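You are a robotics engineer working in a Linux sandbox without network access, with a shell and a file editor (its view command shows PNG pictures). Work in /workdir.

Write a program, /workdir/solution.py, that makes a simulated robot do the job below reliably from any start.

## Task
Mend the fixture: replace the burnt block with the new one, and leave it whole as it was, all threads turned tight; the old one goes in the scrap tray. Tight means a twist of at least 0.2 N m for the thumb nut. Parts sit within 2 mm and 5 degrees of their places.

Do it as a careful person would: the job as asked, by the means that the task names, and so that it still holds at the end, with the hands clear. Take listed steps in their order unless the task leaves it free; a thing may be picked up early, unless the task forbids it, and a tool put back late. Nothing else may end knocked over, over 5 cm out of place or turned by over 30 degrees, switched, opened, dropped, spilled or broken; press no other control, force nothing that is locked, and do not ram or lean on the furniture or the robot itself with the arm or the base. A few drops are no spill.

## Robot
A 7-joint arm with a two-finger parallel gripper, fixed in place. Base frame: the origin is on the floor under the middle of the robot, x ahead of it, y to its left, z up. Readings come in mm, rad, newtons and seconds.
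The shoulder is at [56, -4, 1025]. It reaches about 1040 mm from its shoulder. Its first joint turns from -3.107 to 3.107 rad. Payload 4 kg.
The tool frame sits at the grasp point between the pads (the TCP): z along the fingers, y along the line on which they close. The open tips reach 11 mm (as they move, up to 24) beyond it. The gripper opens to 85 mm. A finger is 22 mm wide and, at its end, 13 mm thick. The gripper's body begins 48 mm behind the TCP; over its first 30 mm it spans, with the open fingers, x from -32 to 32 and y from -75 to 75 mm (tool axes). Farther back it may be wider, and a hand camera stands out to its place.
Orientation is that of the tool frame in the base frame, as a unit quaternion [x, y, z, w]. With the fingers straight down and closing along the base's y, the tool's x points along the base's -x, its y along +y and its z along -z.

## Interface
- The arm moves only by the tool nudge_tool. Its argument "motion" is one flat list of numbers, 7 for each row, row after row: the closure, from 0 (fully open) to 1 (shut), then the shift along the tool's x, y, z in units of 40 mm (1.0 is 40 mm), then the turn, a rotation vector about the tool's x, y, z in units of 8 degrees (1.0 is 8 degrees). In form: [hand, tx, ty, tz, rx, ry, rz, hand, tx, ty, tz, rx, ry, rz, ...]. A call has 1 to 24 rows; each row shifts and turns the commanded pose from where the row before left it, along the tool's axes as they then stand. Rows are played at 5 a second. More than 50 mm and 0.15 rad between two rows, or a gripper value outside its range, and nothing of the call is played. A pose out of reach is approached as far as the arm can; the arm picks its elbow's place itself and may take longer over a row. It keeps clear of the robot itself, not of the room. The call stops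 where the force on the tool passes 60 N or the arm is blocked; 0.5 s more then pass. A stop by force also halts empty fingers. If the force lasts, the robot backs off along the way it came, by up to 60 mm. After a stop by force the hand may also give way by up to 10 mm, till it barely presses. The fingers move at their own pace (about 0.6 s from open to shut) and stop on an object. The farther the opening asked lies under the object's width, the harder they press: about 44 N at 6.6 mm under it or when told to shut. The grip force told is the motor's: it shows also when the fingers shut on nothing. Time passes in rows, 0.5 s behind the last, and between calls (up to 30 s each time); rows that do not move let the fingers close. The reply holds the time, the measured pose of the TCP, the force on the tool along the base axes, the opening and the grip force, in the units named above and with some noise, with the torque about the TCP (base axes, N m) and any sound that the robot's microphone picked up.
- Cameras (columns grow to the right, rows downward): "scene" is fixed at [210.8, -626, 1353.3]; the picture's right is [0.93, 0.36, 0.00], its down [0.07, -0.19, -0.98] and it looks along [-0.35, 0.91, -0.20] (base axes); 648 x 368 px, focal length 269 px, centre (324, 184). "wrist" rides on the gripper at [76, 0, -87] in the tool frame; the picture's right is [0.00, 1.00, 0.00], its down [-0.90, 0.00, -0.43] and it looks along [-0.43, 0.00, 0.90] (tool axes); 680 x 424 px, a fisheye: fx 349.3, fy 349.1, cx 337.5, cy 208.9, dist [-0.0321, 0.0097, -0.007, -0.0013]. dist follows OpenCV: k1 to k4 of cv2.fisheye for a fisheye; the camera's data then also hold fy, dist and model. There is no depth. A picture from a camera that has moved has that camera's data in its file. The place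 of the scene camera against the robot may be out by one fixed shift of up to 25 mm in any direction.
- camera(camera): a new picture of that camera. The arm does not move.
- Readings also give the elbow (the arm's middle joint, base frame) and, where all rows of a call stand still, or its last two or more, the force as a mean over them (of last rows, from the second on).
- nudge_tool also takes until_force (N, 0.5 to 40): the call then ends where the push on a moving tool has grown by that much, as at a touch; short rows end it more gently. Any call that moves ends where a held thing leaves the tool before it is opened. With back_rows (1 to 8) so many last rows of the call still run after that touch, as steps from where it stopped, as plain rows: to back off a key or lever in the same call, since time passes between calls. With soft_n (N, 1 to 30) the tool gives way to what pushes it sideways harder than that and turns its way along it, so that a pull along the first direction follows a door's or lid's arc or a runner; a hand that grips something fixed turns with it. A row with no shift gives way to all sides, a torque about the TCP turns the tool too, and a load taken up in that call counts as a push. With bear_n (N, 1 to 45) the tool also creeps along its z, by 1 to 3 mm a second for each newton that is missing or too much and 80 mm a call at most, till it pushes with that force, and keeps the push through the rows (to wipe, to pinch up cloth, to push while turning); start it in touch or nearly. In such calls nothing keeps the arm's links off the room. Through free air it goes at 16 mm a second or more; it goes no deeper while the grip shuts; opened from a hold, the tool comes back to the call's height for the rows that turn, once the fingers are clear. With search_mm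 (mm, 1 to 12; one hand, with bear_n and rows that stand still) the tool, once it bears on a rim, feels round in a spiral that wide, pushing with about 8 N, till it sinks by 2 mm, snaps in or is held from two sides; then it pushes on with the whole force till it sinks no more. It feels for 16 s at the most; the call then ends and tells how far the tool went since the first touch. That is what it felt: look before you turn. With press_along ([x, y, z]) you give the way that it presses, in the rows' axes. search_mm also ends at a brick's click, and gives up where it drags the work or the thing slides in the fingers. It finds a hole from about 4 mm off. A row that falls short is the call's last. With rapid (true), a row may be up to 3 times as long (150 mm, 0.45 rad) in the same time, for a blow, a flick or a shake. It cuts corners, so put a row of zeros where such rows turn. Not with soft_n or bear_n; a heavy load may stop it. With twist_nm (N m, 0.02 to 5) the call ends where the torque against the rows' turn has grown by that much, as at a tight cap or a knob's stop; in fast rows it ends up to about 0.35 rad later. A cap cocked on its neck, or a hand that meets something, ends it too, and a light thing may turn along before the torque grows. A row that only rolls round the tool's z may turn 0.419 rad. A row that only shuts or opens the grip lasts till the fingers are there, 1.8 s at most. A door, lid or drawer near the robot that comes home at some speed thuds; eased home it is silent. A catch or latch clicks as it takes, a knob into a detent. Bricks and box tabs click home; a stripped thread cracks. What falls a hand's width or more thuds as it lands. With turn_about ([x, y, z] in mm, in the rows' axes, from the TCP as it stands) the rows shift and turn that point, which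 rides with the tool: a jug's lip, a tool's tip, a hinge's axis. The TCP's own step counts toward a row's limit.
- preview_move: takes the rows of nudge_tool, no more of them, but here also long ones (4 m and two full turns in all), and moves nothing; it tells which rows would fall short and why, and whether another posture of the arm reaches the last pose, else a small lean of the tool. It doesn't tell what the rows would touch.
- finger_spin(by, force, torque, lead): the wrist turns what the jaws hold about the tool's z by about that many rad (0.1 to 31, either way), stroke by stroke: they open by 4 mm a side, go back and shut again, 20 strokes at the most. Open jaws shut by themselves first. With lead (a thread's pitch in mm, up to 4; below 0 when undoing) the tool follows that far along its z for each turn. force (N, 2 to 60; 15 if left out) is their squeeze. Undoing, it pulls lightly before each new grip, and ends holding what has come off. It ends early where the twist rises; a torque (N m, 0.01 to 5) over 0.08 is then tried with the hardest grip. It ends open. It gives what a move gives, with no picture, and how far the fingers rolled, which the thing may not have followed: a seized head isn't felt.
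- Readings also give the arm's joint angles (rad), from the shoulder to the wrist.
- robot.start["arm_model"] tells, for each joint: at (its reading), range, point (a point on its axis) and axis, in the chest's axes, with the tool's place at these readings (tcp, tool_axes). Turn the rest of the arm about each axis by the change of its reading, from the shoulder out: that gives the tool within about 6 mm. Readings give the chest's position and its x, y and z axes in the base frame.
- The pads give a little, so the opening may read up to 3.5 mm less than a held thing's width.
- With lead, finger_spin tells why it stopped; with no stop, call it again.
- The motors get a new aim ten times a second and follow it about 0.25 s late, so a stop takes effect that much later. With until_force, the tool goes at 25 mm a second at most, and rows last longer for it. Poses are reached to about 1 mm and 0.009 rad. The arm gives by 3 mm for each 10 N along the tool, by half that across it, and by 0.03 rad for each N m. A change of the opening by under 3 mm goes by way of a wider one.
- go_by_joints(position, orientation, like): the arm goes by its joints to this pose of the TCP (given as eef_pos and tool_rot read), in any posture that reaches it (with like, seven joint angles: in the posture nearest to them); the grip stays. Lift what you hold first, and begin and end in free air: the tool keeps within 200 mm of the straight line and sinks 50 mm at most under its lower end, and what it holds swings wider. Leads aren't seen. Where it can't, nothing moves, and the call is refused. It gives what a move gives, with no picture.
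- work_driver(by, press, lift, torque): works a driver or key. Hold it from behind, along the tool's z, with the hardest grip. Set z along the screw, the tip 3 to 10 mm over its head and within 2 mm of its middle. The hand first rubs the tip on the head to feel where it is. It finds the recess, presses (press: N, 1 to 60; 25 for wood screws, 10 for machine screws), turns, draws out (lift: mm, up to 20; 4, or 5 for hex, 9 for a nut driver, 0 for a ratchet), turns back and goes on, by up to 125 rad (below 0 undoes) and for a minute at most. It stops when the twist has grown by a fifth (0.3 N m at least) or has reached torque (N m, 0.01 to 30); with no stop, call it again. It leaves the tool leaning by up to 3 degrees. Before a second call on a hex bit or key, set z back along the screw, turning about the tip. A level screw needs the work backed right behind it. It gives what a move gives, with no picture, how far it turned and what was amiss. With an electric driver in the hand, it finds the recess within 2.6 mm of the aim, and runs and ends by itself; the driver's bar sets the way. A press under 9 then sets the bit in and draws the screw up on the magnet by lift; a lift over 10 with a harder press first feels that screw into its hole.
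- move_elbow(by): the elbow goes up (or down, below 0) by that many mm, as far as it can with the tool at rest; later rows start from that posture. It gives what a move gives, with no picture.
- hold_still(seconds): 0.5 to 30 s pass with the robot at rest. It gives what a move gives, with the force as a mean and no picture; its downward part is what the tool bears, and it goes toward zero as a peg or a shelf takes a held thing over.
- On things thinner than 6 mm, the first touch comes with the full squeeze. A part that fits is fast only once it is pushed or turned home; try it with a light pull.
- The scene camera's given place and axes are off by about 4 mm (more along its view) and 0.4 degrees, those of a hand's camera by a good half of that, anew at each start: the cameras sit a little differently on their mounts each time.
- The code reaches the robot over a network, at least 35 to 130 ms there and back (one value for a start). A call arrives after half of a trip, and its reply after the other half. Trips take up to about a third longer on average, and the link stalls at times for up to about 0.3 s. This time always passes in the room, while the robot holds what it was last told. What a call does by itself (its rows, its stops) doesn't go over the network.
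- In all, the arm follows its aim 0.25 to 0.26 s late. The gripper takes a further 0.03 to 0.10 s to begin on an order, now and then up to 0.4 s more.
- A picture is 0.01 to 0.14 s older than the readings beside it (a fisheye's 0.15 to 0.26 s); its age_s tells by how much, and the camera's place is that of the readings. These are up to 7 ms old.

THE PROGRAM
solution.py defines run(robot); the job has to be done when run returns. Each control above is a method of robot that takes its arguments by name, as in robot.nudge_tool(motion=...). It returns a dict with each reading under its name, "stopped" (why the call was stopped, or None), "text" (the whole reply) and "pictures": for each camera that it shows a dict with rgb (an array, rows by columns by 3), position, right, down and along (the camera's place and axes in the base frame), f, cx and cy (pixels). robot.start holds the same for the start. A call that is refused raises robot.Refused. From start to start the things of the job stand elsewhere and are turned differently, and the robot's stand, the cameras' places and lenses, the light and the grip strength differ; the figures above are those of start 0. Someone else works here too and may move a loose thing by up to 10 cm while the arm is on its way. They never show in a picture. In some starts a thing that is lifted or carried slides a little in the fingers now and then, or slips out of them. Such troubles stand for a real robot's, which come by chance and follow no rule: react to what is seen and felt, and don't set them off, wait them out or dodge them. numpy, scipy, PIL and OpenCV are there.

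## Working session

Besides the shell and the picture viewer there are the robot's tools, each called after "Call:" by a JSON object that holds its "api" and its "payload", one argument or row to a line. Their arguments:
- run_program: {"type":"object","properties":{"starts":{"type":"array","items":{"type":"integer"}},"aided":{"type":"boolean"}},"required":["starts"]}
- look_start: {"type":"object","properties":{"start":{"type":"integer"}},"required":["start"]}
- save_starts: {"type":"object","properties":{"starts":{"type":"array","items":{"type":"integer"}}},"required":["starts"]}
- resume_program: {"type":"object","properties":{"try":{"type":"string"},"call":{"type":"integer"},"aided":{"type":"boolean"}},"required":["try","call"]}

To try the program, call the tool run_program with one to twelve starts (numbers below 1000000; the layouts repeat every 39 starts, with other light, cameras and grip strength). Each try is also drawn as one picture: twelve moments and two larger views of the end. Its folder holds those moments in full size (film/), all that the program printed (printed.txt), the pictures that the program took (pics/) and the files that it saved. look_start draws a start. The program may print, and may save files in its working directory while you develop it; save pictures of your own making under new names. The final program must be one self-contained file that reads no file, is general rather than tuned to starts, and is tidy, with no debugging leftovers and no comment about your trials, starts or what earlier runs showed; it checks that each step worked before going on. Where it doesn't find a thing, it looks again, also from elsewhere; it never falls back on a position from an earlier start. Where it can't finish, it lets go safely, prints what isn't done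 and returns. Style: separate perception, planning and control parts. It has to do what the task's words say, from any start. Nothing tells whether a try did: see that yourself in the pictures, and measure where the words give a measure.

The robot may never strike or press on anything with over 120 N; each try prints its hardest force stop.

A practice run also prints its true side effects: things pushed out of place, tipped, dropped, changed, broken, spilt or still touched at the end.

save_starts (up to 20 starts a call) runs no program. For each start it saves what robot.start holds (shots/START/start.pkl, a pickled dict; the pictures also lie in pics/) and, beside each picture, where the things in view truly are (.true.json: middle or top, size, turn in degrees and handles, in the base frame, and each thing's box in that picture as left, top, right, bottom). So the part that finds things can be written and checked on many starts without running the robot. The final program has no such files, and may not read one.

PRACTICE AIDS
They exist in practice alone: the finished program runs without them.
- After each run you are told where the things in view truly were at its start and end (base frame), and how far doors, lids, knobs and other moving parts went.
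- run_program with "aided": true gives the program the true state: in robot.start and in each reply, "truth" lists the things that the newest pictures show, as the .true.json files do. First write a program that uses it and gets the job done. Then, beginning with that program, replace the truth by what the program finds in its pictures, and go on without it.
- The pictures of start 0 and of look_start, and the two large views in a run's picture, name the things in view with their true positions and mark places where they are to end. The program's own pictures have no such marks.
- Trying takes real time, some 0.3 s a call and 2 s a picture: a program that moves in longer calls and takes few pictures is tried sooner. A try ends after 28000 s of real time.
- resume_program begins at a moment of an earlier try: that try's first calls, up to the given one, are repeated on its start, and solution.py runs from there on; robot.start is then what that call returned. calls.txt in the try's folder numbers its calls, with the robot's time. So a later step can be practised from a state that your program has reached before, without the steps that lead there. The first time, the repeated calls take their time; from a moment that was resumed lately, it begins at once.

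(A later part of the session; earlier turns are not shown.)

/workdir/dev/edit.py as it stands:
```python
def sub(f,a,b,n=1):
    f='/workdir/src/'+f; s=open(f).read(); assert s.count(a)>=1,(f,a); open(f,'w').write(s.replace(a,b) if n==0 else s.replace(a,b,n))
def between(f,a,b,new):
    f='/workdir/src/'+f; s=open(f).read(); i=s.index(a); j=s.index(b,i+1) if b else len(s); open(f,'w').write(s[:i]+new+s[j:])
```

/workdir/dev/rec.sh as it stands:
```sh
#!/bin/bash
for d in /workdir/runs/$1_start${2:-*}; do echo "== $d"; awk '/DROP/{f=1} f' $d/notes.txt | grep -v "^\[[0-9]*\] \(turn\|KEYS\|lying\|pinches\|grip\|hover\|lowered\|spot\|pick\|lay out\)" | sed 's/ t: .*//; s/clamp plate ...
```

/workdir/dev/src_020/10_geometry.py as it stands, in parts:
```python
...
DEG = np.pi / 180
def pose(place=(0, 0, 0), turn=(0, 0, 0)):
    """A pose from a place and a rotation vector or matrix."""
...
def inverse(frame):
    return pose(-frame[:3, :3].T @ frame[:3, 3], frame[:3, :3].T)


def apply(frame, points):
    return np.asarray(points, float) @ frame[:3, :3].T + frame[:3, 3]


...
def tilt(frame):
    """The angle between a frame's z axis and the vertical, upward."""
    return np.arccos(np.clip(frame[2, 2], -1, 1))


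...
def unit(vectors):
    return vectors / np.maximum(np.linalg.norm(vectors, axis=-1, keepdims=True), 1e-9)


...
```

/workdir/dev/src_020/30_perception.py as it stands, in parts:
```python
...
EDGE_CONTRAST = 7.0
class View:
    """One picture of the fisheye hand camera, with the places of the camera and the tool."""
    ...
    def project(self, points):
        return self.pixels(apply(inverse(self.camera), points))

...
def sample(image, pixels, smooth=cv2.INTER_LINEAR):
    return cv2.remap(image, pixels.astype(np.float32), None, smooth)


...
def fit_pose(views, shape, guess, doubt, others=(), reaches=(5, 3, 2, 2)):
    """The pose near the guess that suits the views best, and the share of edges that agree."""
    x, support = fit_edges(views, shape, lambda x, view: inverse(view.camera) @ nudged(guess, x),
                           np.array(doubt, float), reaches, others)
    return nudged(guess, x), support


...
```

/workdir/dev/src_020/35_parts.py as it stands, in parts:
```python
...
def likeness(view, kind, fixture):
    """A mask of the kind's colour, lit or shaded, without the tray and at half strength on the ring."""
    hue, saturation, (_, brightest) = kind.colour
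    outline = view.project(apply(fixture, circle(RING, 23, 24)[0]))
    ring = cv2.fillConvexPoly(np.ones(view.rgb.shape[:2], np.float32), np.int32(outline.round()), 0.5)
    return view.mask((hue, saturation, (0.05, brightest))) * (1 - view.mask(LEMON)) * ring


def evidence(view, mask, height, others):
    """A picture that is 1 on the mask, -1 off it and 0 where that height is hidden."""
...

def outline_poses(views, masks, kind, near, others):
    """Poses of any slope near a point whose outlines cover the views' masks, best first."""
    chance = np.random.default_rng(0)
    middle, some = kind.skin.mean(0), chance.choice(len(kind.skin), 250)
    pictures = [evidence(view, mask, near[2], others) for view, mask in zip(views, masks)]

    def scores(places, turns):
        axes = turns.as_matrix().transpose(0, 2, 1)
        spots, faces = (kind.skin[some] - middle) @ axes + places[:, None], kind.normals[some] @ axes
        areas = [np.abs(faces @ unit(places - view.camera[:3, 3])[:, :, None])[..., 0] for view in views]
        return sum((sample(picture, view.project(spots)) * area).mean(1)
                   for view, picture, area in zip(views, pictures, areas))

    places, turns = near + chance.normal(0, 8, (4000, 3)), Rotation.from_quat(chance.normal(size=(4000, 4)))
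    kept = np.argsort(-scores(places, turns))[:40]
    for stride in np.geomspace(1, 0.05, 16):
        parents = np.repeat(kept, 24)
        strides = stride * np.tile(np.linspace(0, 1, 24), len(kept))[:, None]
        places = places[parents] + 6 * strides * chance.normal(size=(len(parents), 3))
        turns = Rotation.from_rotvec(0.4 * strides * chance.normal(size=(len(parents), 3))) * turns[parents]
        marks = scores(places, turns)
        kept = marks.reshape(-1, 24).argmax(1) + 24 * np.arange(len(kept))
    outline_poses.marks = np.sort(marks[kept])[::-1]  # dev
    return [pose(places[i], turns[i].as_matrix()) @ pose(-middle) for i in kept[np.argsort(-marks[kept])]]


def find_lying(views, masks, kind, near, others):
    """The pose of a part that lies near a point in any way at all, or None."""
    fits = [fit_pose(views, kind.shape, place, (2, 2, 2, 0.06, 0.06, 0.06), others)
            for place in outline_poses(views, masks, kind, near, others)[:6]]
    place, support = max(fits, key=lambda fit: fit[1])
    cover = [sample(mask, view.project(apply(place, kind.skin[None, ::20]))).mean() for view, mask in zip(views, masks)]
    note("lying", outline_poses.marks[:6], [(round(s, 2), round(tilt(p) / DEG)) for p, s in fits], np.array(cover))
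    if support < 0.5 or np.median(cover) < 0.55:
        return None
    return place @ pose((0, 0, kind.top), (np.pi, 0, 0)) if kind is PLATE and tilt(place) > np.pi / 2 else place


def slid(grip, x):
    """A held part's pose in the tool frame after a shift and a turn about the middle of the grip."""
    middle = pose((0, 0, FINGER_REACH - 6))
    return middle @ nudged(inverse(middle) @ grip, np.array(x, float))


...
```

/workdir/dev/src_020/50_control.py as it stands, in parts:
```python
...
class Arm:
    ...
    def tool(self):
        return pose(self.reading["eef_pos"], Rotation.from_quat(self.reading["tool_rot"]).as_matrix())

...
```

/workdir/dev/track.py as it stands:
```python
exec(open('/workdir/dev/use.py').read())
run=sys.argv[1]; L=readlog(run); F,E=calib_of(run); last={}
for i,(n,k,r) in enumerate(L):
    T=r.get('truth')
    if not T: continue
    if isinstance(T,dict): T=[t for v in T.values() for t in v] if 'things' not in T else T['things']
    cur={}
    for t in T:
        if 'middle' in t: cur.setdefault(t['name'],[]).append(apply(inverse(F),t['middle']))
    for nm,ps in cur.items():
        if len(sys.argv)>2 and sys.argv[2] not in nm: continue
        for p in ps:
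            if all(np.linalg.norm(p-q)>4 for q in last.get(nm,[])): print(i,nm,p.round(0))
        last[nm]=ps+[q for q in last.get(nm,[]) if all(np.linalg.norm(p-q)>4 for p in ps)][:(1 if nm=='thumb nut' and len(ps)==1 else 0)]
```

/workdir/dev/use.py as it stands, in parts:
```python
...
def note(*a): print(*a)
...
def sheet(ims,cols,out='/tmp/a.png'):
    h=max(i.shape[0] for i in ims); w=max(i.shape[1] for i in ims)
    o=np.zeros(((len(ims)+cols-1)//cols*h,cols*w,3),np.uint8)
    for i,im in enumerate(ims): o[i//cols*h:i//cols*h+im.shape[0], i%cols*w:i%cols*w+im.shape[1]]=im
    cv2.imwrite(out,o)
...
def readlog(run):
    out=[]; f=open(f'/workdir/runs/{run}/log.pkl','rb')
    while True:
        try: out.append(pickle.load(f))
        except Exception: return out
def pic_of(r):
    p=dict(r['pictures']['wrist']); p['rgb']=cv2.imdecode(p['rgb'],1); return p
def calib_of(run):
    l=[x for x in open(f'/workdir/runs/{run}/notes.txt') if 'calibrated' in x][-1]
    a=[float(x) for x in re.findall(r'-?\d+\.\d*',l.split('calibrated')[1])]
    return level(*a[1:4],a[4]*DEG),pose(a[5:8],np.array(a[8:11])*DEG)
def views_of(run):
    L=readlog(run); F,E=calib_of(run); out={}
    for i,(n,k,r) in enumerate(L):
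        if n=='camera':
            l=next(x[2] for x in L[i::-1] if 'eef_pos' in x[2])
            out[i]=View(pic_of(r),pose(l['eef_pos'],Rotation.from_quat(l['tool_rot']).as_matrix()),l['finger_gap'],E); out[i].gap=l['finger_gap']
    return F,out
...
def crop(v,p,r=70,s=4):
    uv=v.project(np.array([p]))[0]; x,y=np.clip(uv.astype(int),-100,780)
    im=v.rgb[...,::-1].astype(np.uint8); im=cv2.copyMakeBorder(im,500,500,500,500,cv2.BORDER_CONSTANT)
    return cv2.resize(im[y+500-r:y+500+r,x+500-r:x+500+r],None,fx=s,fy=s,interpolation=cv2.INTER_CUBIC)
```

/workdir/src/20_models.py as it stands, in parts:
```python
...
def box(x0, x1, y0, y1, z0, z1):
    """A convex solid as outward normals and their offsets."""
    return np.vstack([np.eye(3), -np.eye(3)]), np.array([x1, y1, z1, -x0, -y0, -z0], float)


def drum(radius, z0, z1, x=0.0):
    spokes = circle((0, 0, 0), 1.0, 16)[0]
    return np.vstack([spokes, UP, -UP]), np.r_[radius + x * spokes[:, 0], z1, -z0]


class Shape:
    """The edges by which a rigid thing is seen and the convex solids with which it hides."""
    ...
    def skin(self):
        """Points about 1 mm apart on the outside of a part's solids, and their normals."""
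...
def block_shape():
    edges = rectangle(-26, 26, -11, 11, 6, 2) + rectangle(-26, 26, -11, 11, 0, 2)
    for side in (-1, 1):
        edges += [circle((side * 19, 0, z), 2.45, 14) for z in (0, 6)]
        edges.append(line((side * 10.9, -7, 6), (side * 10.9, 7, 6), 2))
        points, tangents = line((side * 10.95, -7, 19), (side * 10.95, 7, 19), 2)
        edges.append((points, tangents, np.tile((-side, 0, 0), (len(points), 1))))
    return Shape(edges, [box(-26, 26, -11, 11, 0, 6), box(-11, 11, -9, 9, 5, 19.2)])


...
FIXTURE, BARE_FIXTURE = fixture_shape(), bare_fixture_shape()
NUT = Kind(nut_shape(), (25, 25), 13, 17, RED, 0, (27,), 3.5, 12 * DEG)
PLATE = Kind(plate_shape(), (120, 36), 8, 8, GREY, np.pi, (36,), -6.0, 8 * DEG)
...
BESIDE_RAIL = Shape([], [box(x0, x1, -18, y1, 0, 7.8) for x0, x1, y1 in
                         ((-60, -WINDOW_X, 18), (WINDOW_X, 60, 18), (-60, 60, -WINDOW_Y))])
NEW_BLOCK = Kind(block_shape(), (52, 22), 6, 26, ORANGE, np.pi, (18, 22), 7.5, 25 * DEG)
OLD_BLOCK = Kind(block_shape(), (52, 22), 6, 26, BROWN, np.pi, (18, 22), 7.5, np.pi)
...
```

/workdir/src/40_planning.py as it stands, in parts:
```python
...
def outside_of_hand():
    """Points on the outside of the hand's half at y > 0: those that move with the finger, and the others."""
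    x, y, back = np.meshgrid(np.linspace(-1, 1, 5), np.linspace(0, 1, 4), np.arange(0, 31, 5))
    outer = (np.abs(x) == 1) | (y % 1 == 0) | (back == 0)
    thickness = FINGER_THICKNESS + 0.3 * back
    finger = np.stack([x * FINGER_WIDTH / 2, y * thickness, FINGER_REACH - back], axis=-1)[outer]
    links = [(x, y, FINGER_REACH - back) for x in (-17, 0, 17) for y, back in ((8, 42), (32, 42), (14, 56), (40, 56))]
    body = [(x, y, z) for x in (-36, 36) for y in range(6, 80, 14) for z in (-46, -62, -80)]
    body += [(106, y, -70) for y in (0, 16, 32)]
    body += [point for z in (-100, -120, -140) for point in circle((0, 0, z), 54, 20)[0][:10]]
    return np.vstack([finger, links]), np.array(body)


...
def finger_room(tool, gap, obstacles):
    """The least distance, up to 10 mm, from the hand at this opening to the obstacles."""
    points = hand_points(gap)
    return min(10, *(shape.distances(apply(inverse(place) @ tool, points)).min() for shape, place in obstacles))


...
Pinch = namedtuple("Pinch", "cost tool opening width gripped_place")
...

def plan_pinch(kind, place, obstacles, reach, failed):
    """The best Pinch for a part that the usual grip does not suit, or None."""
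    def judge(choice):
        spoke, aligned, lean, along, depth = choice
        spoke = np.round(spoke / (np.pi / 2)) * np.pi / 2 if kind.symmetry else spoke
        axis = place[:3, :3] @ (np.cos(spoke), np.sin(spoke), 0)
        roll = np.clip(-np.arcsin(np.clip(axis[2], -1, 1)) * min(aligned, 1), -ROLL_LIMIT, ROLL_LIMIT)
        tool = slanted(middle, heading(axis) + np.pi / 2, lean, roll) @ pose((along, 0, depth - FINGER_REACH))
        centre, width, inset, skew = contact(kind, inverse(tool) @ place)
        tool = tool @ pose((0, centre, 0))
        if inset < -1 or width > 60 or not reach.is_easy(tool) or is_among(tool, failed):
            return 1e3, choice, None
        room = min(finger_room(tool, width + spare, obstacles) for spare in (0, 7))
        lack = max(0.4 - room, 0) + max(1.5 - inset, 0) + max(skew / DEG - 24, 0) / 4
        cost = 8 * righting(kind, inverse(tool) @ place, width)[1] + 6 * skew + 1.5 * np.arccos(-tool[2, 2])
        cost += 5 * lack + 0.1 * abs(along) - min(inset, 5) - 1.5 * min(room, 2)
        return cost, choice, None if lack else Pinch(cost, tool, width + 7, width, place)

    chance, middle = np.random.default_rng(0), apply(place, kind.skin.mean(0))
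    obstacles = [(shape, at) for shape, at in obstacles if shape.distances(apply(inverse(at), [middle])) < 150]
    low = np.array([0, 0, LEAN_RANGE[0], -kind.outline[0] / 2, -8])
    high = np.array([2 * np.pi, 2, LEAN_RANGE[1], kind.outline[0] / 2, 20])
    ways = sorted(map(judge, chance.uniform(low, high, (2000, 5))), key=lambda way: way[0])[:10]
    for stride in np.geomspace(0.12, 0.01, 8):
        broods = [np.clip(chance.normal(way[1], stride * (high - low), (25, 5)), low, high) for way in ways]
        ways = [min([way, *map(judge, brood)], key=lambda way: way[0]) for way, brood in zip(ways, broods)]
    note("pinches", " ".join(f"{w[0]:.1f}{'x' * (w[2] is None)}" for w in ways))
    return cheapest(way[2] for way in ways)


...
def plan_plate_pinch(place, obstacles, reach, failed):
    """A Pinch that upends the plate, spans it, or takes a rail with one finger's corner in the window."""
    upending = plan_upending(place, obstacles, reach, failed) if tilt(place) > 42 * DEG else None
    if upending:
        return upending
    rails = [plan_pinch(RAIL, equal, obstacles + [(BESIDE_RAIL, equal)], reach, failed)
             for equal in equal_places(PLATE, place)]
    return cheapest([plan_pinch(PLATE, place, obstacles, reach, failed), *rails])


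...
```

```bash
cd /workdir && sed -i "s/if 'middle' in t: cur.setdefault(t\['name'\],\[\]).append(apply(inverse(F),t\['middle'\]))/if 'centre' in t: cur.setdefault(t['name'],[]).append(np.r_[apply(inverse(F),t['centre']),t.get('tilt',0)\/5])/" dev/track.py && python3 dev/track.py 021_start47 | tail -12; for s in 48 55 57 66 71; do echo $s; python3 dev/track.py 021_start$s plate | awk '{printf "%s ", $0} END{print ""}' | sed 's/clamp plate//g; s/  */ /g' | cut -c1-900; done; grep -n "^\[\(4[0-9][0-9]\|5[0-9][0-9]\|6[0-9][0-9]\)\] MISHAP" runs/021_start47/notes.txt | cut -c1-200
```

```text
731 clamp plate [ 3. 52. 41. 23.]
732 clamp plate [ 3. 53. 35. 23.]
733 clamp plate [-3. 51. 32. 24.]
734 clamp plate [-0. 27.  9. 32.]
734 thumb nut [25. 59. 12. 10.]
759 clamp plate [ 0. 28. 20. 33.]
760 clamp plate [-0. 26. 63. 32.]
761 clamp plate [12. 21. 64. 31.]
762 clamp plate [-2. 50. 65. 35.]
763 clamp plate [ 0. 50. 29. 35.]
765 clamp plate [ 3. 40. 11. 36.]
765 thumb nut [19. 70. 12. 10.]
48
0 [-0. 1. 10. 0.] 138 [ 1. 0. 32. 0.] 139 [ 1. 0. 44. 0.] 140 [-1. 12. 44. 0.] 141 [ 1. 30. 10. 32.] 166 [ 1. 28. 20. 32.] 167 [ 1. 28. 62. 32.] 168 [11. 22. 64. 31.] 169 [ 1. 50. 64. 35.] 170 [-1. 50. 31. 35.] 171 [-1. 50. 14. 35.] 202 [ 0. 50. 21. 36.] 203 [ 0. 50. 65. 36.] 204 [ 0. 50. 25. 36.] 205 [ 0. 50. 12. 36.] 241 [-1. 50. 21. 36.] 242 [ 0. 49. 64. 36.] 243 [-1. 50. 26. 36.] 244 [-1. 50. 11. 36.] 272 [-1. 50. 20. 36.] 273 [-3. 50. 11. 36.] 305 [-4. 50. 21. 36.] 306 [-4. 50. 64. 36.] 308 [ 0. 50. 25. 36.] 309 [ 1. 51. 11. 36.] 333 [ 1. 51. 33. 36.] 334 [-1. 51. 45. 36.] 335 [ 1. 1. 46. 36.] 336 [-6. 18. 16. 27.] 372 [-6. 29. 18. 17.] 378 [-6. 30. 27. 18.] 379 [-6. 29. 60. 18.] 380 [-1. 50. 62. 23.] 381 [ 0. 50. 38. 23.] 382 [ 1. 51. 25. 23.] 384 [ 1. 40. 11. 36.] 410 [ 1. 40.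 20. 36.] 411 [ 1. 40. 65. 36.] 412 [-9. 41. 64. 31.] 413 [ 0. 50. 63. 35.] 414 [-1. 50. 28. 35.] 415 [ 0.
55
0 [ 1. -1. 10. 0.] 158 [-2. 1. 33. 0.] 159 [-1. 0. 44. 0.] 160 [-0. 29. 45. 0.] 161 [-1. 28. 10. 4.] 188 [-2. 28. 21. 4.] 189 [-2. 28. 63. 4.] 190 [10. 22. 65. 5.] 191 [ 1. 48. 65. 1.] 192 [ 1. 52. 31. 1.] 193 [-0. 52. 14. 1.] 221 [-0. 52. 33. 0.] 222 [-0. 53. 45. 0.] 223 [-0. 1. 46. 0.] 224 [ 6. 22. 18. 18.] 255 [ 5. 24. 27. 18.] 256 [ 5. 24. 60. 18.] 257 [ 1. 50. 64. 13.] 258 [-1. 50. 39. 13.] 259 [-1. 50. 25. 13.] 261 [-1. 36. 11. 0.] 308 [-2. 36. 21. 0.] 309 [-1. 36. 66. 0.] 310 [ 8. 36. 65. 5.] 311 [-0. 50. 63. 2.] 312 [ 1. 51. 35. 2.] 313 [ 1. 51. 19. 2.] 314 [ 1. 50. 11. 0.] 341 [ 1. 51. 33. 0.] 342 [ 1. 50. 45. 0.] 343 [ 1. 6. 43. 0.] 344 [ 3. 20. 18. 18.] 370 [ 3. 20. 27. 18.] 371 [ 1. 12. 17. 11.] 400 [ 1. 26. 18. 18.] 404 [ 1. 24. 29. 18.] 405 [ 1. 24. 60. 18.] 406 [-0. 49. 63. 13.] 407 [-0. 50. 40. 13.] 408 [-0. 50. 25. 13.] 410 [-0. 36. 11. 0.] 438 [-1. 37. 21. 0.] 439 [-0. 
57
0 [-1. -1. 10. 0.] 152 [ 0. 0. 32. 0.] 153 [-1. -1. 45. 0.] 154 [ 0. 18. 45. 0.] 155 [-2. 12. 17. 11.] 189 [-1. 24. 18. 18.] 192 [-1. 24. 29. 18.] 193 [ 0. 23. 61. 18.] 194 [-2. 50. 64. 13.] 195 [-0. 51. 41. 13.] 196 [-1. 52. 25. 13.] 198 [-2. 37. 11. 0.] 303 [-1. 38. 21. 0.] 304 [ 0. 38. 64. 0.] 305 [-0. 51. 65. 0.] 306 [-1. 51. 26. 0.] 307 [-1. 51. 18. 0.] 308 [-1. 51. 11. 0.] 335 [-2. 52. 33. 0.] 336 [-1. 51. 44. 0.] 337 [ 1. 2. 44. 0.] 338 [-2. 22. 18. 16.] 340 [-3. 25. 18. 18.] 361 [-3. 25. 28. 18.] 362 [-3. 24. 61. 18.] 363 [-1. 52. 63. 13.] 364 [ 1. 49. 39. 13.] 365 [-0. 50. 25. 13.] 367 [ 0. 35. 11. 0.] 456 [-1. 35. 22. 0.] 457 [ 0. 37. 63. 0.] 458 [-0. 50. 63. 0.] 459 [-0. 50. 24. 0.] 460 [-1. 49. 16. 0.] 461 [-1. 49. 11. 0.] 493 [ 1. 50. 22. 0.] 494 [ 1. 50. 65. 0.]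 495 [-1. 49. 26. 0.] 496 [-1. 50. 11. 0.] 526 [-1. 52. 33. 0.] 527 [-1. 52. 44. 0.] 528 [-3. 10. 47. 0.] 529 [ 1.
66
0 [-0. -1. 10. 0.] 143 [-1. -1. 32. 0.] 144 [-0. -1. 44. 0.] 145 [-1. 22. 43. 0.] 146 [-4. 34. 11. 0.] 173 [-4. 34. 21. 0.] 174 [-4. 34. 65. 0.] 175 [-14. 34. 64. 5.] 176 [-2. 50. 66. 1.] 177 [-0. 50. 31. 1.] 178 [ 1. 50. 15. 1.] 179 [-0. 51. 11. 0.] 207 [-0. 51. 34. 0.] 208 [ 1. 50. 46. 0.] 209 [-0. 3. 45. 0.] 210 [-3. 20. 18. 18.] 238 [-2. 21. 26. 18.] 239 [-3. 20. 61. 18.] 240 [ 1. 50. 62. 23.] 241 [-0. 51. 40. 23.] 242 [-0. 51. 25. 23.] 244 [ 0. 38. 11. 36.] 268 [ 0. 39. 22. 36.] 269 [ 0. 38. 64. 36.] 270 [10. 38. 63. 31.] 271 [-1. 52. 65. 35.] 272 [-1. 49. 30. 35.] 273 [ 1. 50. 14. 35.] 302 [ 1. 52. 34. 36.] 303 [ 1. 51. 44. 36.] 304 [-0. 7. 45. 36.] 305 [-2. 47. 11. 0.] 335 [-2. 47. 21. 0.] 336 [-2. 48. 68. 0.] 337 [ 8. 48. 64. 5.] 338 [-1. 50. 67. 1.] 339 [-0. 50. 30. 1.] 340 [-0. 51. 11. 0.] 366 [-0. 52. 33. 0.] 367 [ 1. 52. 44. 0.] 368 [-1. 1. 45. 0.] 369 [ 3. 23. 18. 17.] 394 [
71
0 [ 0. -1. 10. 0.] 163 [ 1. -0. 32. 0.] 164 [ 1. -0. 43. 0.] 165 [-1. 21. 44. 0.] 166 [-1. 22. 18. 5.] 195 [-1. 23. 26. 5.] 196 [-1. 24. 66. 5.] 197 [ 1. 31. 66. 1.] 198 [ 1. 48. 64. 1.] 199 [-1. 48. 32. 1.] 200 [-1. 50. 16. 1.] 201 [-1. 50. 11. 0.] 227 [-3. 51. 34. 0.] 228 [-1. 51. 45. 0.] 229 [ 0. 2. 47. 0.] 230 [-1. 33. 11. 36.] 282 [-2. 32. 21. 36.] 283 [-3. 32. 65. 36.] 284 [ 1. 49. 63. 36.] 285 [-1. 50. 27. 36.] 286 [ 0. 51. 11. 36.] 314 [ 2. 52. 32. 36.] 315 [ 3. 51. 45. 36.] 316 [-1. 14. 46. 36.] 317 [-1. 34. 11. 0.] 378 [-3. 34. 20. 0.] 379 [-5. 36. 65. 0.] 380 [ 1. 50. 64. 0.] 381 [ 1. 51. 27. 0.] 382 [ 1. 50. 17. 0.] 383 [ 1. 50. 11. 0.] 413 [ 2. 52. 33. 0.] 414 [ 2. 53. 46. 0.] 415 [-1. -1. 46. 0.] 416 [ -1. -22. 18. 18.] 443 [ -1. -22. 28. 18.] 444 [ -0. -22.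 60. 18.] 445 [-6. 49. 64. 13.] 446 [-4. 48. 39. 13.] 447 [-4. 49. 25. 13.] 449 [-6. 28. 10. 4.] 504 [-6. 29. 22. 4.] 
101:[434] MISHAP the aim is out of reach t: 888.7 | eef_pos: [290.1, 958.5, 864.1] | tool_rot: [0.779, -0.432, -0.12, -0.439] | wrist_force: [-0.3, 0.0, -0.5] | moment: [-0.01, -0.01, 0.01] | finger_g
122:[516] MISHAP the aim is out of reach t: 1071.8 | eef_pos: [294.4, 964.3, 867.7] | tool_rot: [0.77, -0.43, -0.124, -0.454] | wrist_force: [-0.1, 1.1, 0.3] | moment: [0.04, -0.02, 0.02] | finger_gap
151:[605] MISHAP the aim is out of reach t: 1276.8 | eef_pos: [294.8, 962.7, 863.3] | tool_rot: [0.772, -0.43, -0.124, -0.452] | wrist_force: [-0.1, -0.5, 0.5] | moment: [-0.03, 0.02, 0.0] | finger_ga
180:[694] MISHAP the aim is out of reach t: 1490.9 | eef_pos: [287.8, 958.6, 863.5] | tool_rot: [0.78, -0.43, -0.123, -0.437] | wrist_force: [0.5, 0.8, -0.6] | moment: [0.03, 0.0, -0.02] | finger_gap:
```

```bash
cd /workdir && python3 dev/track.py 021_start47 nut | tail -8; cat > /tmp/t.py <<'E'
exec(open('/workdir/dev/use.py').read())
F,V=views_of('021_start66')
a=[k for k in V if 181<k<198]; b=[k for k in V if 276<k<293]
print(a,b)
sheet([crop(V[k],apply(F,(0,51,15)),110,2.2) for k in a[:3]+b[:3]],3)
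E
python3 /tmp/t.py
```

```text
78 thumb nut [-36.  91.  11.   1.]
140 thumb nut [47. -1. 46.  0.]
141 thumb nut [34. 91. 43.  0.]
142 thumb nut [37. 91. 25.  0.]
146 thumb nut [36. 91. 11.  0.]
263 thumb nut [22. 57.  8.  0.]
734 thumb nut [25. 59. 12. 10.]
765 thumb nut [19. 70. 12. 10.]
[187, 190, 193, 197] [281, 284, 288, 292]
```

View /tmp/a.png

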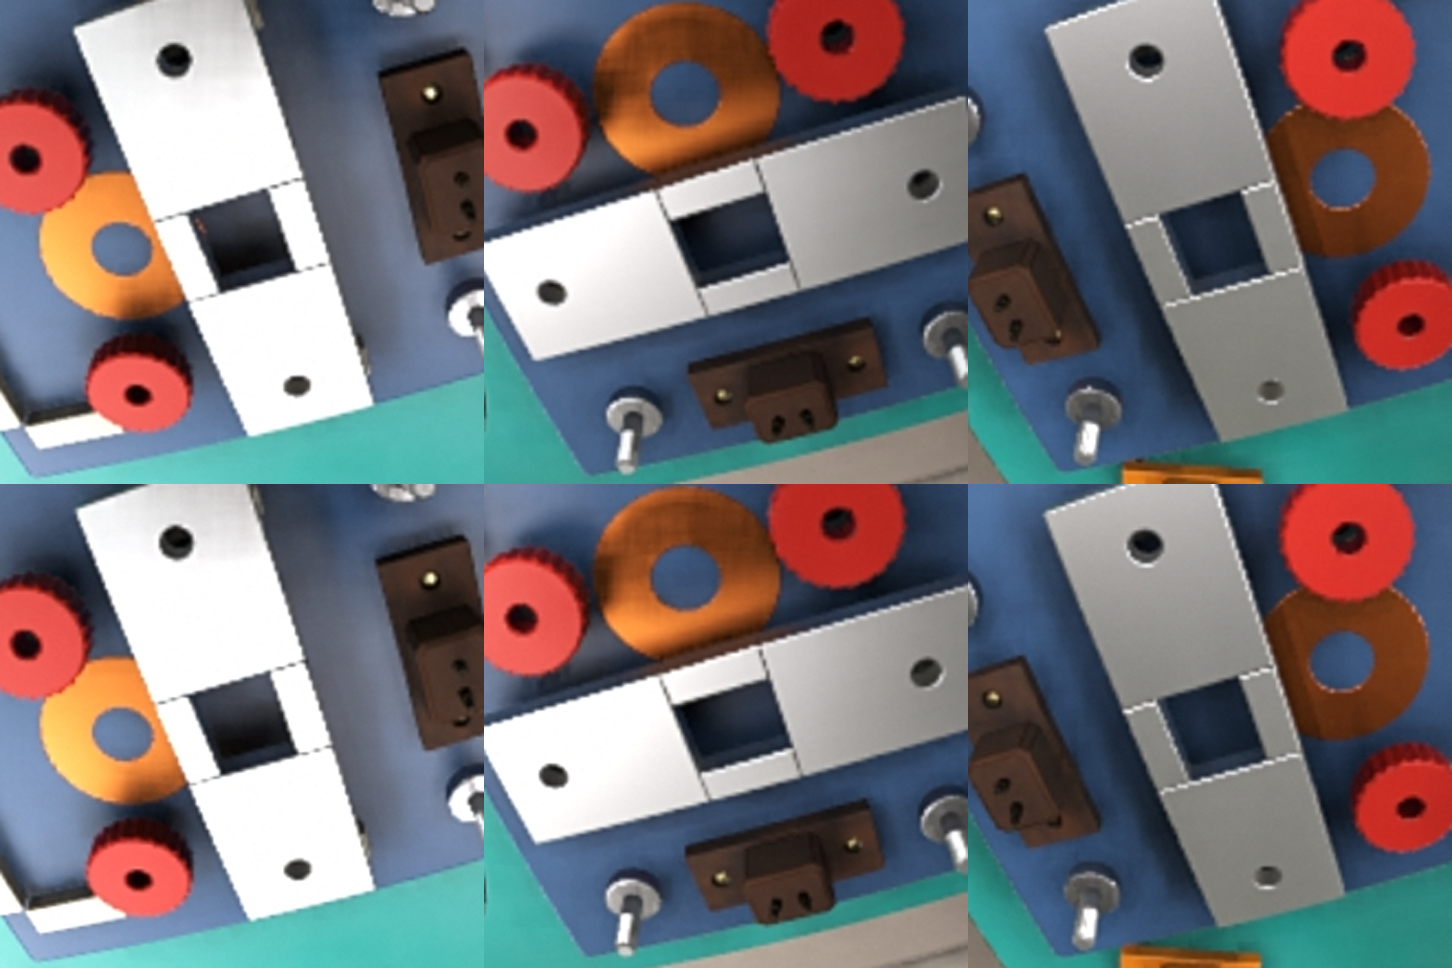

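```bash
cd /workdir && cat > /tmp/e.py <<'E'
exec(open('/workdir/dev/edit.py').read())
sub('20_models.py','''    return Shape(edges, [box(-26, 26, -11, 11, 0, 6), box(-11, 11, -9, 9, 5, 19.2)])''',
'''    prongs = [drum(1.5, 19, 26, side * 4.5) for side in (-1, 1)]
    return Shape(edges, [box(-26, 26, -11, 11, 0, 6), box(-11, 11, -9, 9, 5, 19.2), *prongs])''')
between('35_parts.py','def outline_poses(','def slid(','''def outline_poses(views, masks, kind, near, others):
    """Poses of any slope near a point whose outlines cover the views' masks, best first.

    The plate's steep faces mirror what is round them, so their colour counts only in its favour.
    """
    chance = np.random.default_rng(0)
    middle, some = kind.skin.mean(0), chance.choice(len(kind.skin), 400)
    pictures = [evidence(view, mask, near[2], others) for view, mask in zip(views, masks)]

    def scores(places, turns):
        axes = turns.as_matrix().transpose(0, 2, 1)
        spots, faces = (kind.skin[some] - middle) @ axes + places[:, None], kind.normals[some] @ axes
        least = np.where((faces[..., 2] < 0.5) & (kind is PLATE), -0.1, -1.0)
        areas = [(faces @ unit(view.camera[:3, 3] - places)[:, :, None])[..., 0].clip(0) for view in views]
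        return sum((np.maximum(sample(picture, view.project(spots)), least) * area).mean(1)
                   for view, picture, area in zip(views, pictures, areas))

    places, turns = near + chance.normal(0, 8, (4000, 3)), Rotation.from_quat(chance.normal(size=(4000, 4)))
    kept = np.argsort(-scores(places, turns))[:40]
    for stride in np.geomspace(1, 0.05, 16):
        parents = np.repeat(kept, 24)
        strides = stride * np.tile(np.linspace(0, 1, 24), len(kept))[:, None]
        places = places[parents] + 6 * strides * chance.normal(size=(len(parents), 3))
        turns = Rotation.from_rotvec(0.4 * strides * chance.normal(size=(len(parents), 3))) * turns[parents]
        marks = scores(places, turns)
        kept = marks.reshape(-1, 24).argmax(1) + 24 * np.arange(len(kept))
    outline_poses.marks = np.sort(marks[kept])[::-1]  # dev
    return [pose(places[i], turns[i].as_matrix()) @ pose(-middle) for i in kept[np.argsort(-marks[kept])]]


def find_lying(views, masks, kind, near, others):
    """The pose of a part that lies near a point in any way at all, or None."""
    def best_fit(starts):
        fits = [fit_pose(views, kind.shape, start, (2, 2, 2, 0.06, 0.06, 0.06), others) for start in starts]
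        return max(fits, key=lambda fit: fit[1])

    place, support = best_fit(outline_poses(views, masks, kind, near, others)[:6])
    if kind is PLATE and support < 0.85:
        ridge = pose((0, 18 * np.sign(place[2, 1]), kind.top / 2))
        place, support = best_fit(place @ ridge @ pose(turn=(swing * DEG, 0, 0)) @ inverse(ridge)
                                  for swing in range(-40, 41, 5))
    upper = apply(place, kind.skin[kind.normals @ place[2, :3] > 0.5][None, ::5])
    cover = [sample(mask, view.project(upper)).mean() for view, mask in zip(views, masks)]
    note("lying", outline_poses.marks[:3], support, round(tilt(place) / DEG), np.array(cover))
    if support < 0.5 or np.median(cover) < 0.55:
        return None
    return place @ pose((0, 0, kind.top), (np.pi, 0, 0)) if kind is PLATE and tilt(place) > np.pi / 2 else place


''')
sub('40_planning.py','0.3 * back','0.12 * back')
sub('40_planning.py','for y, back in ((8, 42), (32, 42), (14, 56), (40, 56))]','''
             for y, back in ((22, 32), (8, 42), (32, 42), (14, 56), (40, 56))]''')
sub('40_planning.py','for x in (-17, 0, 17) \n','for x in (-17, 0, 17)\n')
sub('40_planning.py','def plan_pinch(kind, place, obstacles, reach, failed):','def plan_pinch(kind, place, obstacles, reach, failed, spare=8.0):')
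sub('40_planning.py','min(finger_room(tool, width + spare, obstacles) for spare in (0, 7))','min(finger_room(tool, gap, obstacles) for gap in (width, width + spare))')
sub('40_planning.py','Pinch(cost, tool, width + 7, width, place)','Pinch(cost, tool, width + spare, width, place)')
sub('40_planning.py','[(BESIDE_RAIL, equal)], reach, failed)','[(BESIDE_RAIL, equal)], reach, failed, 3.5)')
E
python3 /tmp/e.py && cat > dev/lying_test.py <<'E'
exec(open('/workdir/dev/use.py').read())
import time
from multiprocessing import Pool
def one(a):
    run,i,name=a
    out=[]
    globals()['note']=lambda *x: out.append(x)
    L=readlog(run); F,V=views_of(run); ks=[k for k in V if k<=i][-4:]; views=[V[k] for k in ks]
    kind={'clamp plate':PLATE,'new block':NEW_BLOCK}[name]
    tr=[t for t in L[ks[-1]][2]['truth'] if t['name']==name]
    if not tr: return f'{run} {i} not in view'
    tr=tr[0]; c=np.array(tr['centre'])
    if np.linalg.norm(c[:2]-views[0].tool[:2,3])>70: return f'{run} {i} elsewhere'
    oth=[(BARE_FIXTURE,F)]
    if kind is PLATE: oth+=[(NUT.shape,F@pose((s*36,90,0))) for s in (-1,1)]+[(OLD_BLOCK.shape,F)]
    else: oth+=[(FIXTURE,F)]
    near=np.r_[c[:2]+[4,-5],tr['foot_top_z'][0]+12]; t=time.time()
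    p=find_lying(views,[likeness(v,kind,F) for v in views],kind,near,oth)
    if p is None: return f"{run} {i} NONE true tilt {tr['tilt']} {out}"
    return f"{run} {i} err {np.linalg.norm(apply(p,(0,0,kind.top/2))-c):.1f} tilt {tilt(p)/DEG:.0f} true {tr['tilt']} sup {out[-1][2]:.2f} cov {np.median(out[-1][4]):.2f} {time.time()-t:.0f}s"
if __name__=='__main__':
    jobs=[]
    for run in sorted(glob.glob(f'/workdir/runs/{sys.argv[1]}*')):
        run=run.split('/')[-1]; seen=set(); prev=''
        for l in open(f'/workdir/runs/{run}/notes.txt'):
            m=re.match(r'\[(\d+)\] examined (clamp plate|new block)',l)
            if m and m[1] not in seen and (len(sys.argv)<3 or 'DROP' in prev): seen.add(m[1]); jobs.append((run,int(m[1]),m[2]))
            if 'lying' not in l: prev=l
    with Pool(4) as P:
        for r in P.imap(one,jobs): print(r,flush=True)
E
nproc; OMP_NUM_THREADS=1 OPENBLAS_NUM_THREADS=1 timeout 560 python3 dev/lying_test.py 021 d
```

```text
2
```

```bash
cd /workdir && pkill -f lying_test; python3 - <<'E'
s=open('dev/lying_test.py').read()
s=s.replace("""    with Pool(4) as P:
        for r in P.imap(one,jobs): print(r,flush=True)""","""    for j in jobs: print(one(j),flush=True)""")
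s=s.replace("L=readlog(run); F,V=views_of(run); ks=[k for k in V if k<=i][-4:]; views=[V[k] for k in ks]","""L=cached(run); F,E=calib_of(run); ks=[k for k in range(i+1) if L[k][0]=='camera'][-4:]; views=[view_at(L,k,E) for k in ks]""")
s=s.replace("def one(a):","""import functools
@functools.lru_cache(1)
def cached(run): return readlog(run)
def one(a):""")
open('dev/lying_test.py','w').write(s)
open('dev/use.py','a').write('''
def view_at(L,i,E):
    l=next(x[2] for x in L[i::-1] if 'eef_pos' in x[2])
    v=View(pic_of(L[i][2]),pose(l['eef_pos'],Rotation.from_quat(l['tool_rot']).as_matrix()),l['finger_gap'],E); v.gap=l['finger_gap']; return v
''')
E
OMP_NUM_THREADS=1 OPENBLAS_NUM_THREADS=1 timeout 500 python3 dev/lying_test.py 021 d
```

```text
021_start47 186 err 0.3 tilt 90 true 90 sup 0.67 cov 0.97 12s
021_start48 157 err 1.1 tilt 18 true 161 sup 0.89 cov 0.88 10s
021_start48 352 err 1.2 tilt 48 true 133 sup 0.89 cov 0.90 10s
021_start48 462 err 0.4 tilt 1 true 180 sup 0.85 cov 0.88 12s
021_start48 897 err 0.7 tilt 19 true 20 sup 0.90 cov 0.88 10s
021_start55 177 err 3.7 tilt 5 true 19 sup 0.56 cov 0.93 14s
021_start55 241 err 1.5 tilt 90 true 90 sup 0.69 cov 1.00 13s
021_start55 361 err 0.8 tilt 89 true 90 sup 0.70 cov 1.00 13s
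021_start55 488 err 0.8 tilt 0 true 0 sup 0.88 cov 0.89 10s
021_start55 539 NONE true tilt 115 [('lying', array([0.79, 0.79, 0.79]), 0.3508131802082062, 158, array([0.64, 0.94, 0.86, 0.55], dtype=float32))]
021_start57 172 err 1.0 tilt 55 true 56 sup 0.86 cov 0.87 10s
021_start57 353 err 1.4 tilt 90 true 90 sup 0.86 cov 0.99 11s
021_start57 544 err 1.2 tilt 1 true 180 sup 0.85 cov 0.88 12s
021_start57 605 err 1.4 tilt 0 true 180 sup 0.90 cov 0.89 11s
021_start57 655 err 1.0 tilt 55 true 125 sup 0.86 cov 0.91 11s
021_start66 161 err 0.6 tilt 0 true 0 sup 0.87 cov 0.93 11s
021_start66 225 err 1.2 tilt 90 true 90 sup 0.69 cov 0.99 14s
021_start66 323 err 0.9 tilt 0 true 0 sup 0.87 cov 0.90 11s
021_start66 385 err 1.0 tilt 90 true 90 sup 0.73 cov 0.99 13s
021_start66 497 err 0.6 tilt 15 true 164 sup 0.90 cov 0.90 11s
021_start71 181 err 0.6 tilt 23 true 23 sup 0.93 cov 0.97 12s
021_start71 247 err 0.6 tilt 0 true 180 sup 0.90 cov 0.92 11s
021_start71 335 err 0.5 tilt 0 true 0 sup 0.87 cov 0.93 11s
021_start71 432 NONE true tilt 90 [('lying', array([0.64, 0.61, 0.56]), 0.16264665126800537, 65, array([0.71, 1.  , 0.65, 0.14], dtype=float32))]
021_start71 561 err 1.0 tilt 19 true 19 sup 0.85 cov 0.92 11s
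```

```bash
cd /workdir && cat > /tmp/t.py <<'E'
exec(open('/workdir/dev/use.py').read())
ims=[]
for run,i in [('021_start55',177),('021_start55',539),('021_start71',432)]:
    L=readlog(run); F,E=calib_of(run); ks=[k for k in range(i+1) if L[k][0]=='camera'][-4:]
    for k in ks:
        v=view_at(L,k,E); m=likeness(v,PLATE,F)
        e=cv2.morphologyEx((m>0.7).astype(np.uint8),cv2.MORPH_GRADIENT,np.ones((2,2)))>0
        v.rgb[e]=(255,0,255)
        ims.append(crop(v,apply(F,(0,10,8)),150,1.25))
sheet(ims,4)
E
python3 /tmp/t.py
```

```text
(no output)
```

View /tmp/a.png

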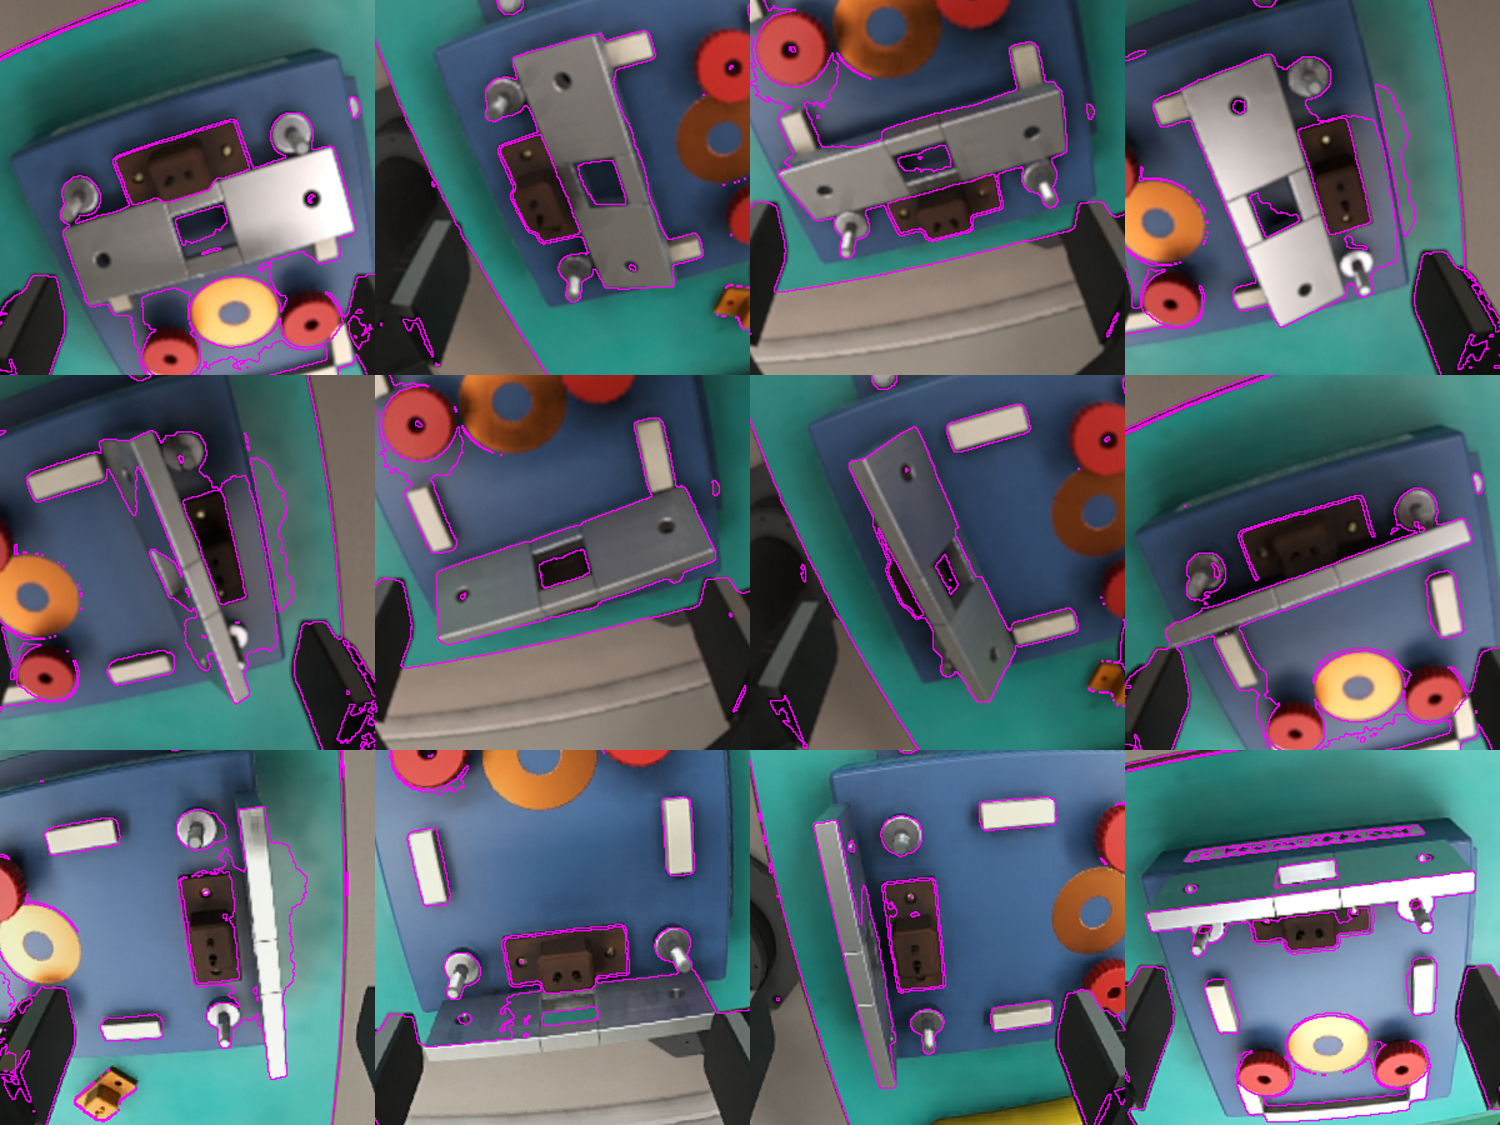

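```bash
cd /workdir && cat > /tmp/e.py <<'E'
exec(open('/workdir/dev/edit.py').read())
between('35_parts.py','def outline_poses(','def find_lying(','''def edge_field(view):
    """For each pixel a vector as long as an edge near it is clear, at twice the angle of its normal."""
    across, down = (cv2.Sobel(view.rgb, cv2.CV_32F, k, 1 - k) / 4 for k in (1, 0))
    field = np.dstack([(across ** 2 - down ** 2).sum(2), (2 * across * down).sum(2)])
    strength = (across ** 2 + down ** 2).sum(2, keepdims=True) + (2 * EDGE_CONTRAST) ** 2
    return cv2.GaussianBlur(field / strength, (0, 0), 2.0)


def outline_poses(views, masks, kind, near, others):
    """Poses of any slope near a point that suit the views' masks and edges, best first.

    The plate's steep faces mirror what is round them, so their colour counts only in its favour.
    """
    chance, middle = np.random.default_rng(0), kind.skin.mean(0)
    some, few = chance.choice(len(kind.skin), 250), chance.choice(len(kind.shape.points), 100)
    pictures = [evidence(view, mask, near[2], others) for view, mask in zip(views, masks)]
    fields = [edge_field(view) for view in views]

    def scores(places, turns):
        axes = turns.as_matrix().transpose(0, 2, 1)
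        spots, faces = (kind.skin[some] - middle) @ axes + places[:, None], kind.normals[some] @ axes
        edges, ways = (kind.shape.points[few] - middle) @ axes + places[:, None], kind.shape.tangents[few] @ axes
        least, total = np.where((faces[..., 2] < 0.5) & (kind is PLATE), -0.1, -1.0), 0
        for view, picture, field in zip(views, pictures, fields):
            area = (faces @ unit(view.camera[:3, 3] - places)[:, :, None])[..., 0].clip(0)
            total += (np.maximum(sample(picture, view.project(spots)), least) * area).mean(1)
            pixels = view.project(edges)
            x, y = np.moveaxis(unit(view.project(edges + ways) - pixels), -1, 0)
            total += (sample(field, pixels) * np.dstack([y * y - x * x, -2 * x * y])).sum(2).mean(1)
        return total

    places = near + chance.normal(0, 8, (4000, 3))
    angles = chance.uniform(-np.pi, np.pi, (4000, 3)) * (1, 0.05 if kind is PLATE else 0.5, 1)
    turns = Rotation.from_euler("xyz", angles)
    kept = np.argsort(-scores(places, turns))[:40]
    for stride in np.geomspace(1, 0.05, 16):
        parents = np.repeat(kept, 24)
        strides = stride * np.tile(np.linspace(0, 1, 24), len(kept))[:, None]
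        places = places[parents] + 6 * strides * chance.normal(size=(len(parents), 3))
        swings = strides * chance.normal(size=(len(parents), 3)) * (0.5, *[12 / kind.outline[0]] * 2)
        turns = turns[parents] * Rotation.from_rotvec(swings)
        marks = scores(places, turns)
        kept = marks.reshape(-1, 24).argmax(1) + 24 * np.arange(len(kept))
    outline_poses.marks = np.sort(marks[kept])[::-1]  # dev
    return [pose(places[i], turns[i].as_matrix()) @ pose(-middle) for i in kept[np.argsort(-marks[kept])]]


''')
sub('35_parts.py','if kind is PLATE and support < 0.85:','if False:')
E
python3 /tmp/e.py; OMP_NUM_THREADS=1 OPENBLAS_NUM_THREADS=1 timeout 560 python3 dev/lying_test.py 021 d > /tmp/o1 2>&1 & cd /workdir; OMP_NUM_THREADS=1 OPENBLAS_NUM_THREADS=1 timeout 560 python3 dev/lying_test.py 019 d > /tmp/o2 2>&1; wait; cat /tmp/o1 /tmp/o2
```

```text
021_start47 186 err 0.2 tilt 90 true 90 sup 0.66 cov 0.99 13s
021_start48 157 err 1.2 tilt 19 true 161 sup 0.93 cov 0.88 13s
021_start48 352 err 1.2 tilt 48 true 133 sup 0.91 cov 0.90 12s
021_start48 462 err 0.5 tilt 1 true 180 sup 0.90 cov 0.87 12s
021_start48 897 err 0.7 tilt 20 true 20 sup 0.92 cov 0.88 12s
021_start55 177 err 0.7 tilt 18 true 19 sup 0.89 cov 0.94 12s
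021_start55 241 err 2.0 tilt 88 true 90 sup 0.69 cov 1.00 11s
021_start55 361 err 0.8 tilt 89 true 90 sup 0.70 cov 1.00 12s
021_start55 488 err 0.9 tilt 0 true 0 sup 0.89 cov 0.89 11s
021_start55 539 err 1.6 tilt 65 true 115 sup 0.76 cov 0.96 12s
021_start57 172 err 1.2 tilt 56 true 56 sup 0.85 cov 0.87 12s
021_start57 353 err 1.4 tilt 90 true 90 sup 0.86 cov 0.99 11s
021_start57 544 err 1.2 tilt 1 true 180 sup 0.89 cov 0.88 11s
021_start57 605 err 1.4 tilt 0 true 180 sup 0.91 cov 0.89 11s
021_start57 655 err 1.1 tilt 56 true 125 sup 0.82 cov 0.91 11s
021_start66 161 err 0.6 tilt 0 true 0 sup 0.91 cov 0.92 11s
021_start66 225 err 1.3 tilt 90 true 90 sup 0.69 cov 0.99 10s
021_start66 323 err 0.9 tilt 0 true 0 sup 0.92 cov 0.91 11s
021_start66 385 err 0.9 tilt 90 true 90 sup 0.75 cov 0.99 10s
021_start66 497 err 0.6 tilt 16 true 164 sup 0.93 cov 0.91 11s
021_start71 181 err 0.6 tilt 23 true 23 sup 0.93 cov 0.97 11s
021_start71 247 err 0.6 tilt 0 true 180 sup 0.93 cov 0.92 11s
021_start71 335 err 0.5 tilt 0 true 0 sup 0.90 cov 0.93 11s
021_start71 432 err 1.0 tilt 90 true 90 sup 0.86 cov 0.99 10s
021_start71 561 err 1.0 tilt 19 true 19 sup 0.89 cov 0.92 12s
019_start40 61 elsewhere
019_start40 150 err 0.9 tilt 138 true 139 sup 0.88 cov 0.98 13s
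019_start47 62 elsewhere
019_start47 133 err 1.0 tilt 98 true 99 sup 0.76 cov 0.83 13s
019_start55 62 err 1.3 tilt 99 true 99 sup 0.68 cov 0.97 13s
019_start55 182 err 1.1 tilt 21 true 21 sup 0.82 cov 0.98 11s
019_start55 262 elsewhere
019_start55 332 err 1.5 tilt 2 true 0 sup 0.82 cov 0.97 12s
019_start57 60 err 0.5 tilt 136 true 136 sup 0.93 cov 0.94 11s
019_start57 149 err 1.2 tilt 9 true 9 sup 0.93 cov 0.68 11s
019_start57 237 elsewhere
019_start57 376 NONE true tilt 76 [('lying', array([1.7 , 1.7 , 1.64]), 0.8094480633735657, 76, array([0.14, 0.29, 0.71, 0.66], dtype=float32))]
019_start66 60 err 0.5 tilt 98 true 99 sup 0.86 cov 0.90 12s
019_start66 145 err 1.6 tilt 9 true 10 sup 0.90 cov 0.96 12s
019_start71 72 NONE true tilt 102 [('lying', array([1.44, 1.32, 1.29]), 0.718608021736145, 108, array([0.78, 0.16, 0.46, 0.23], dtype=float32))]
```

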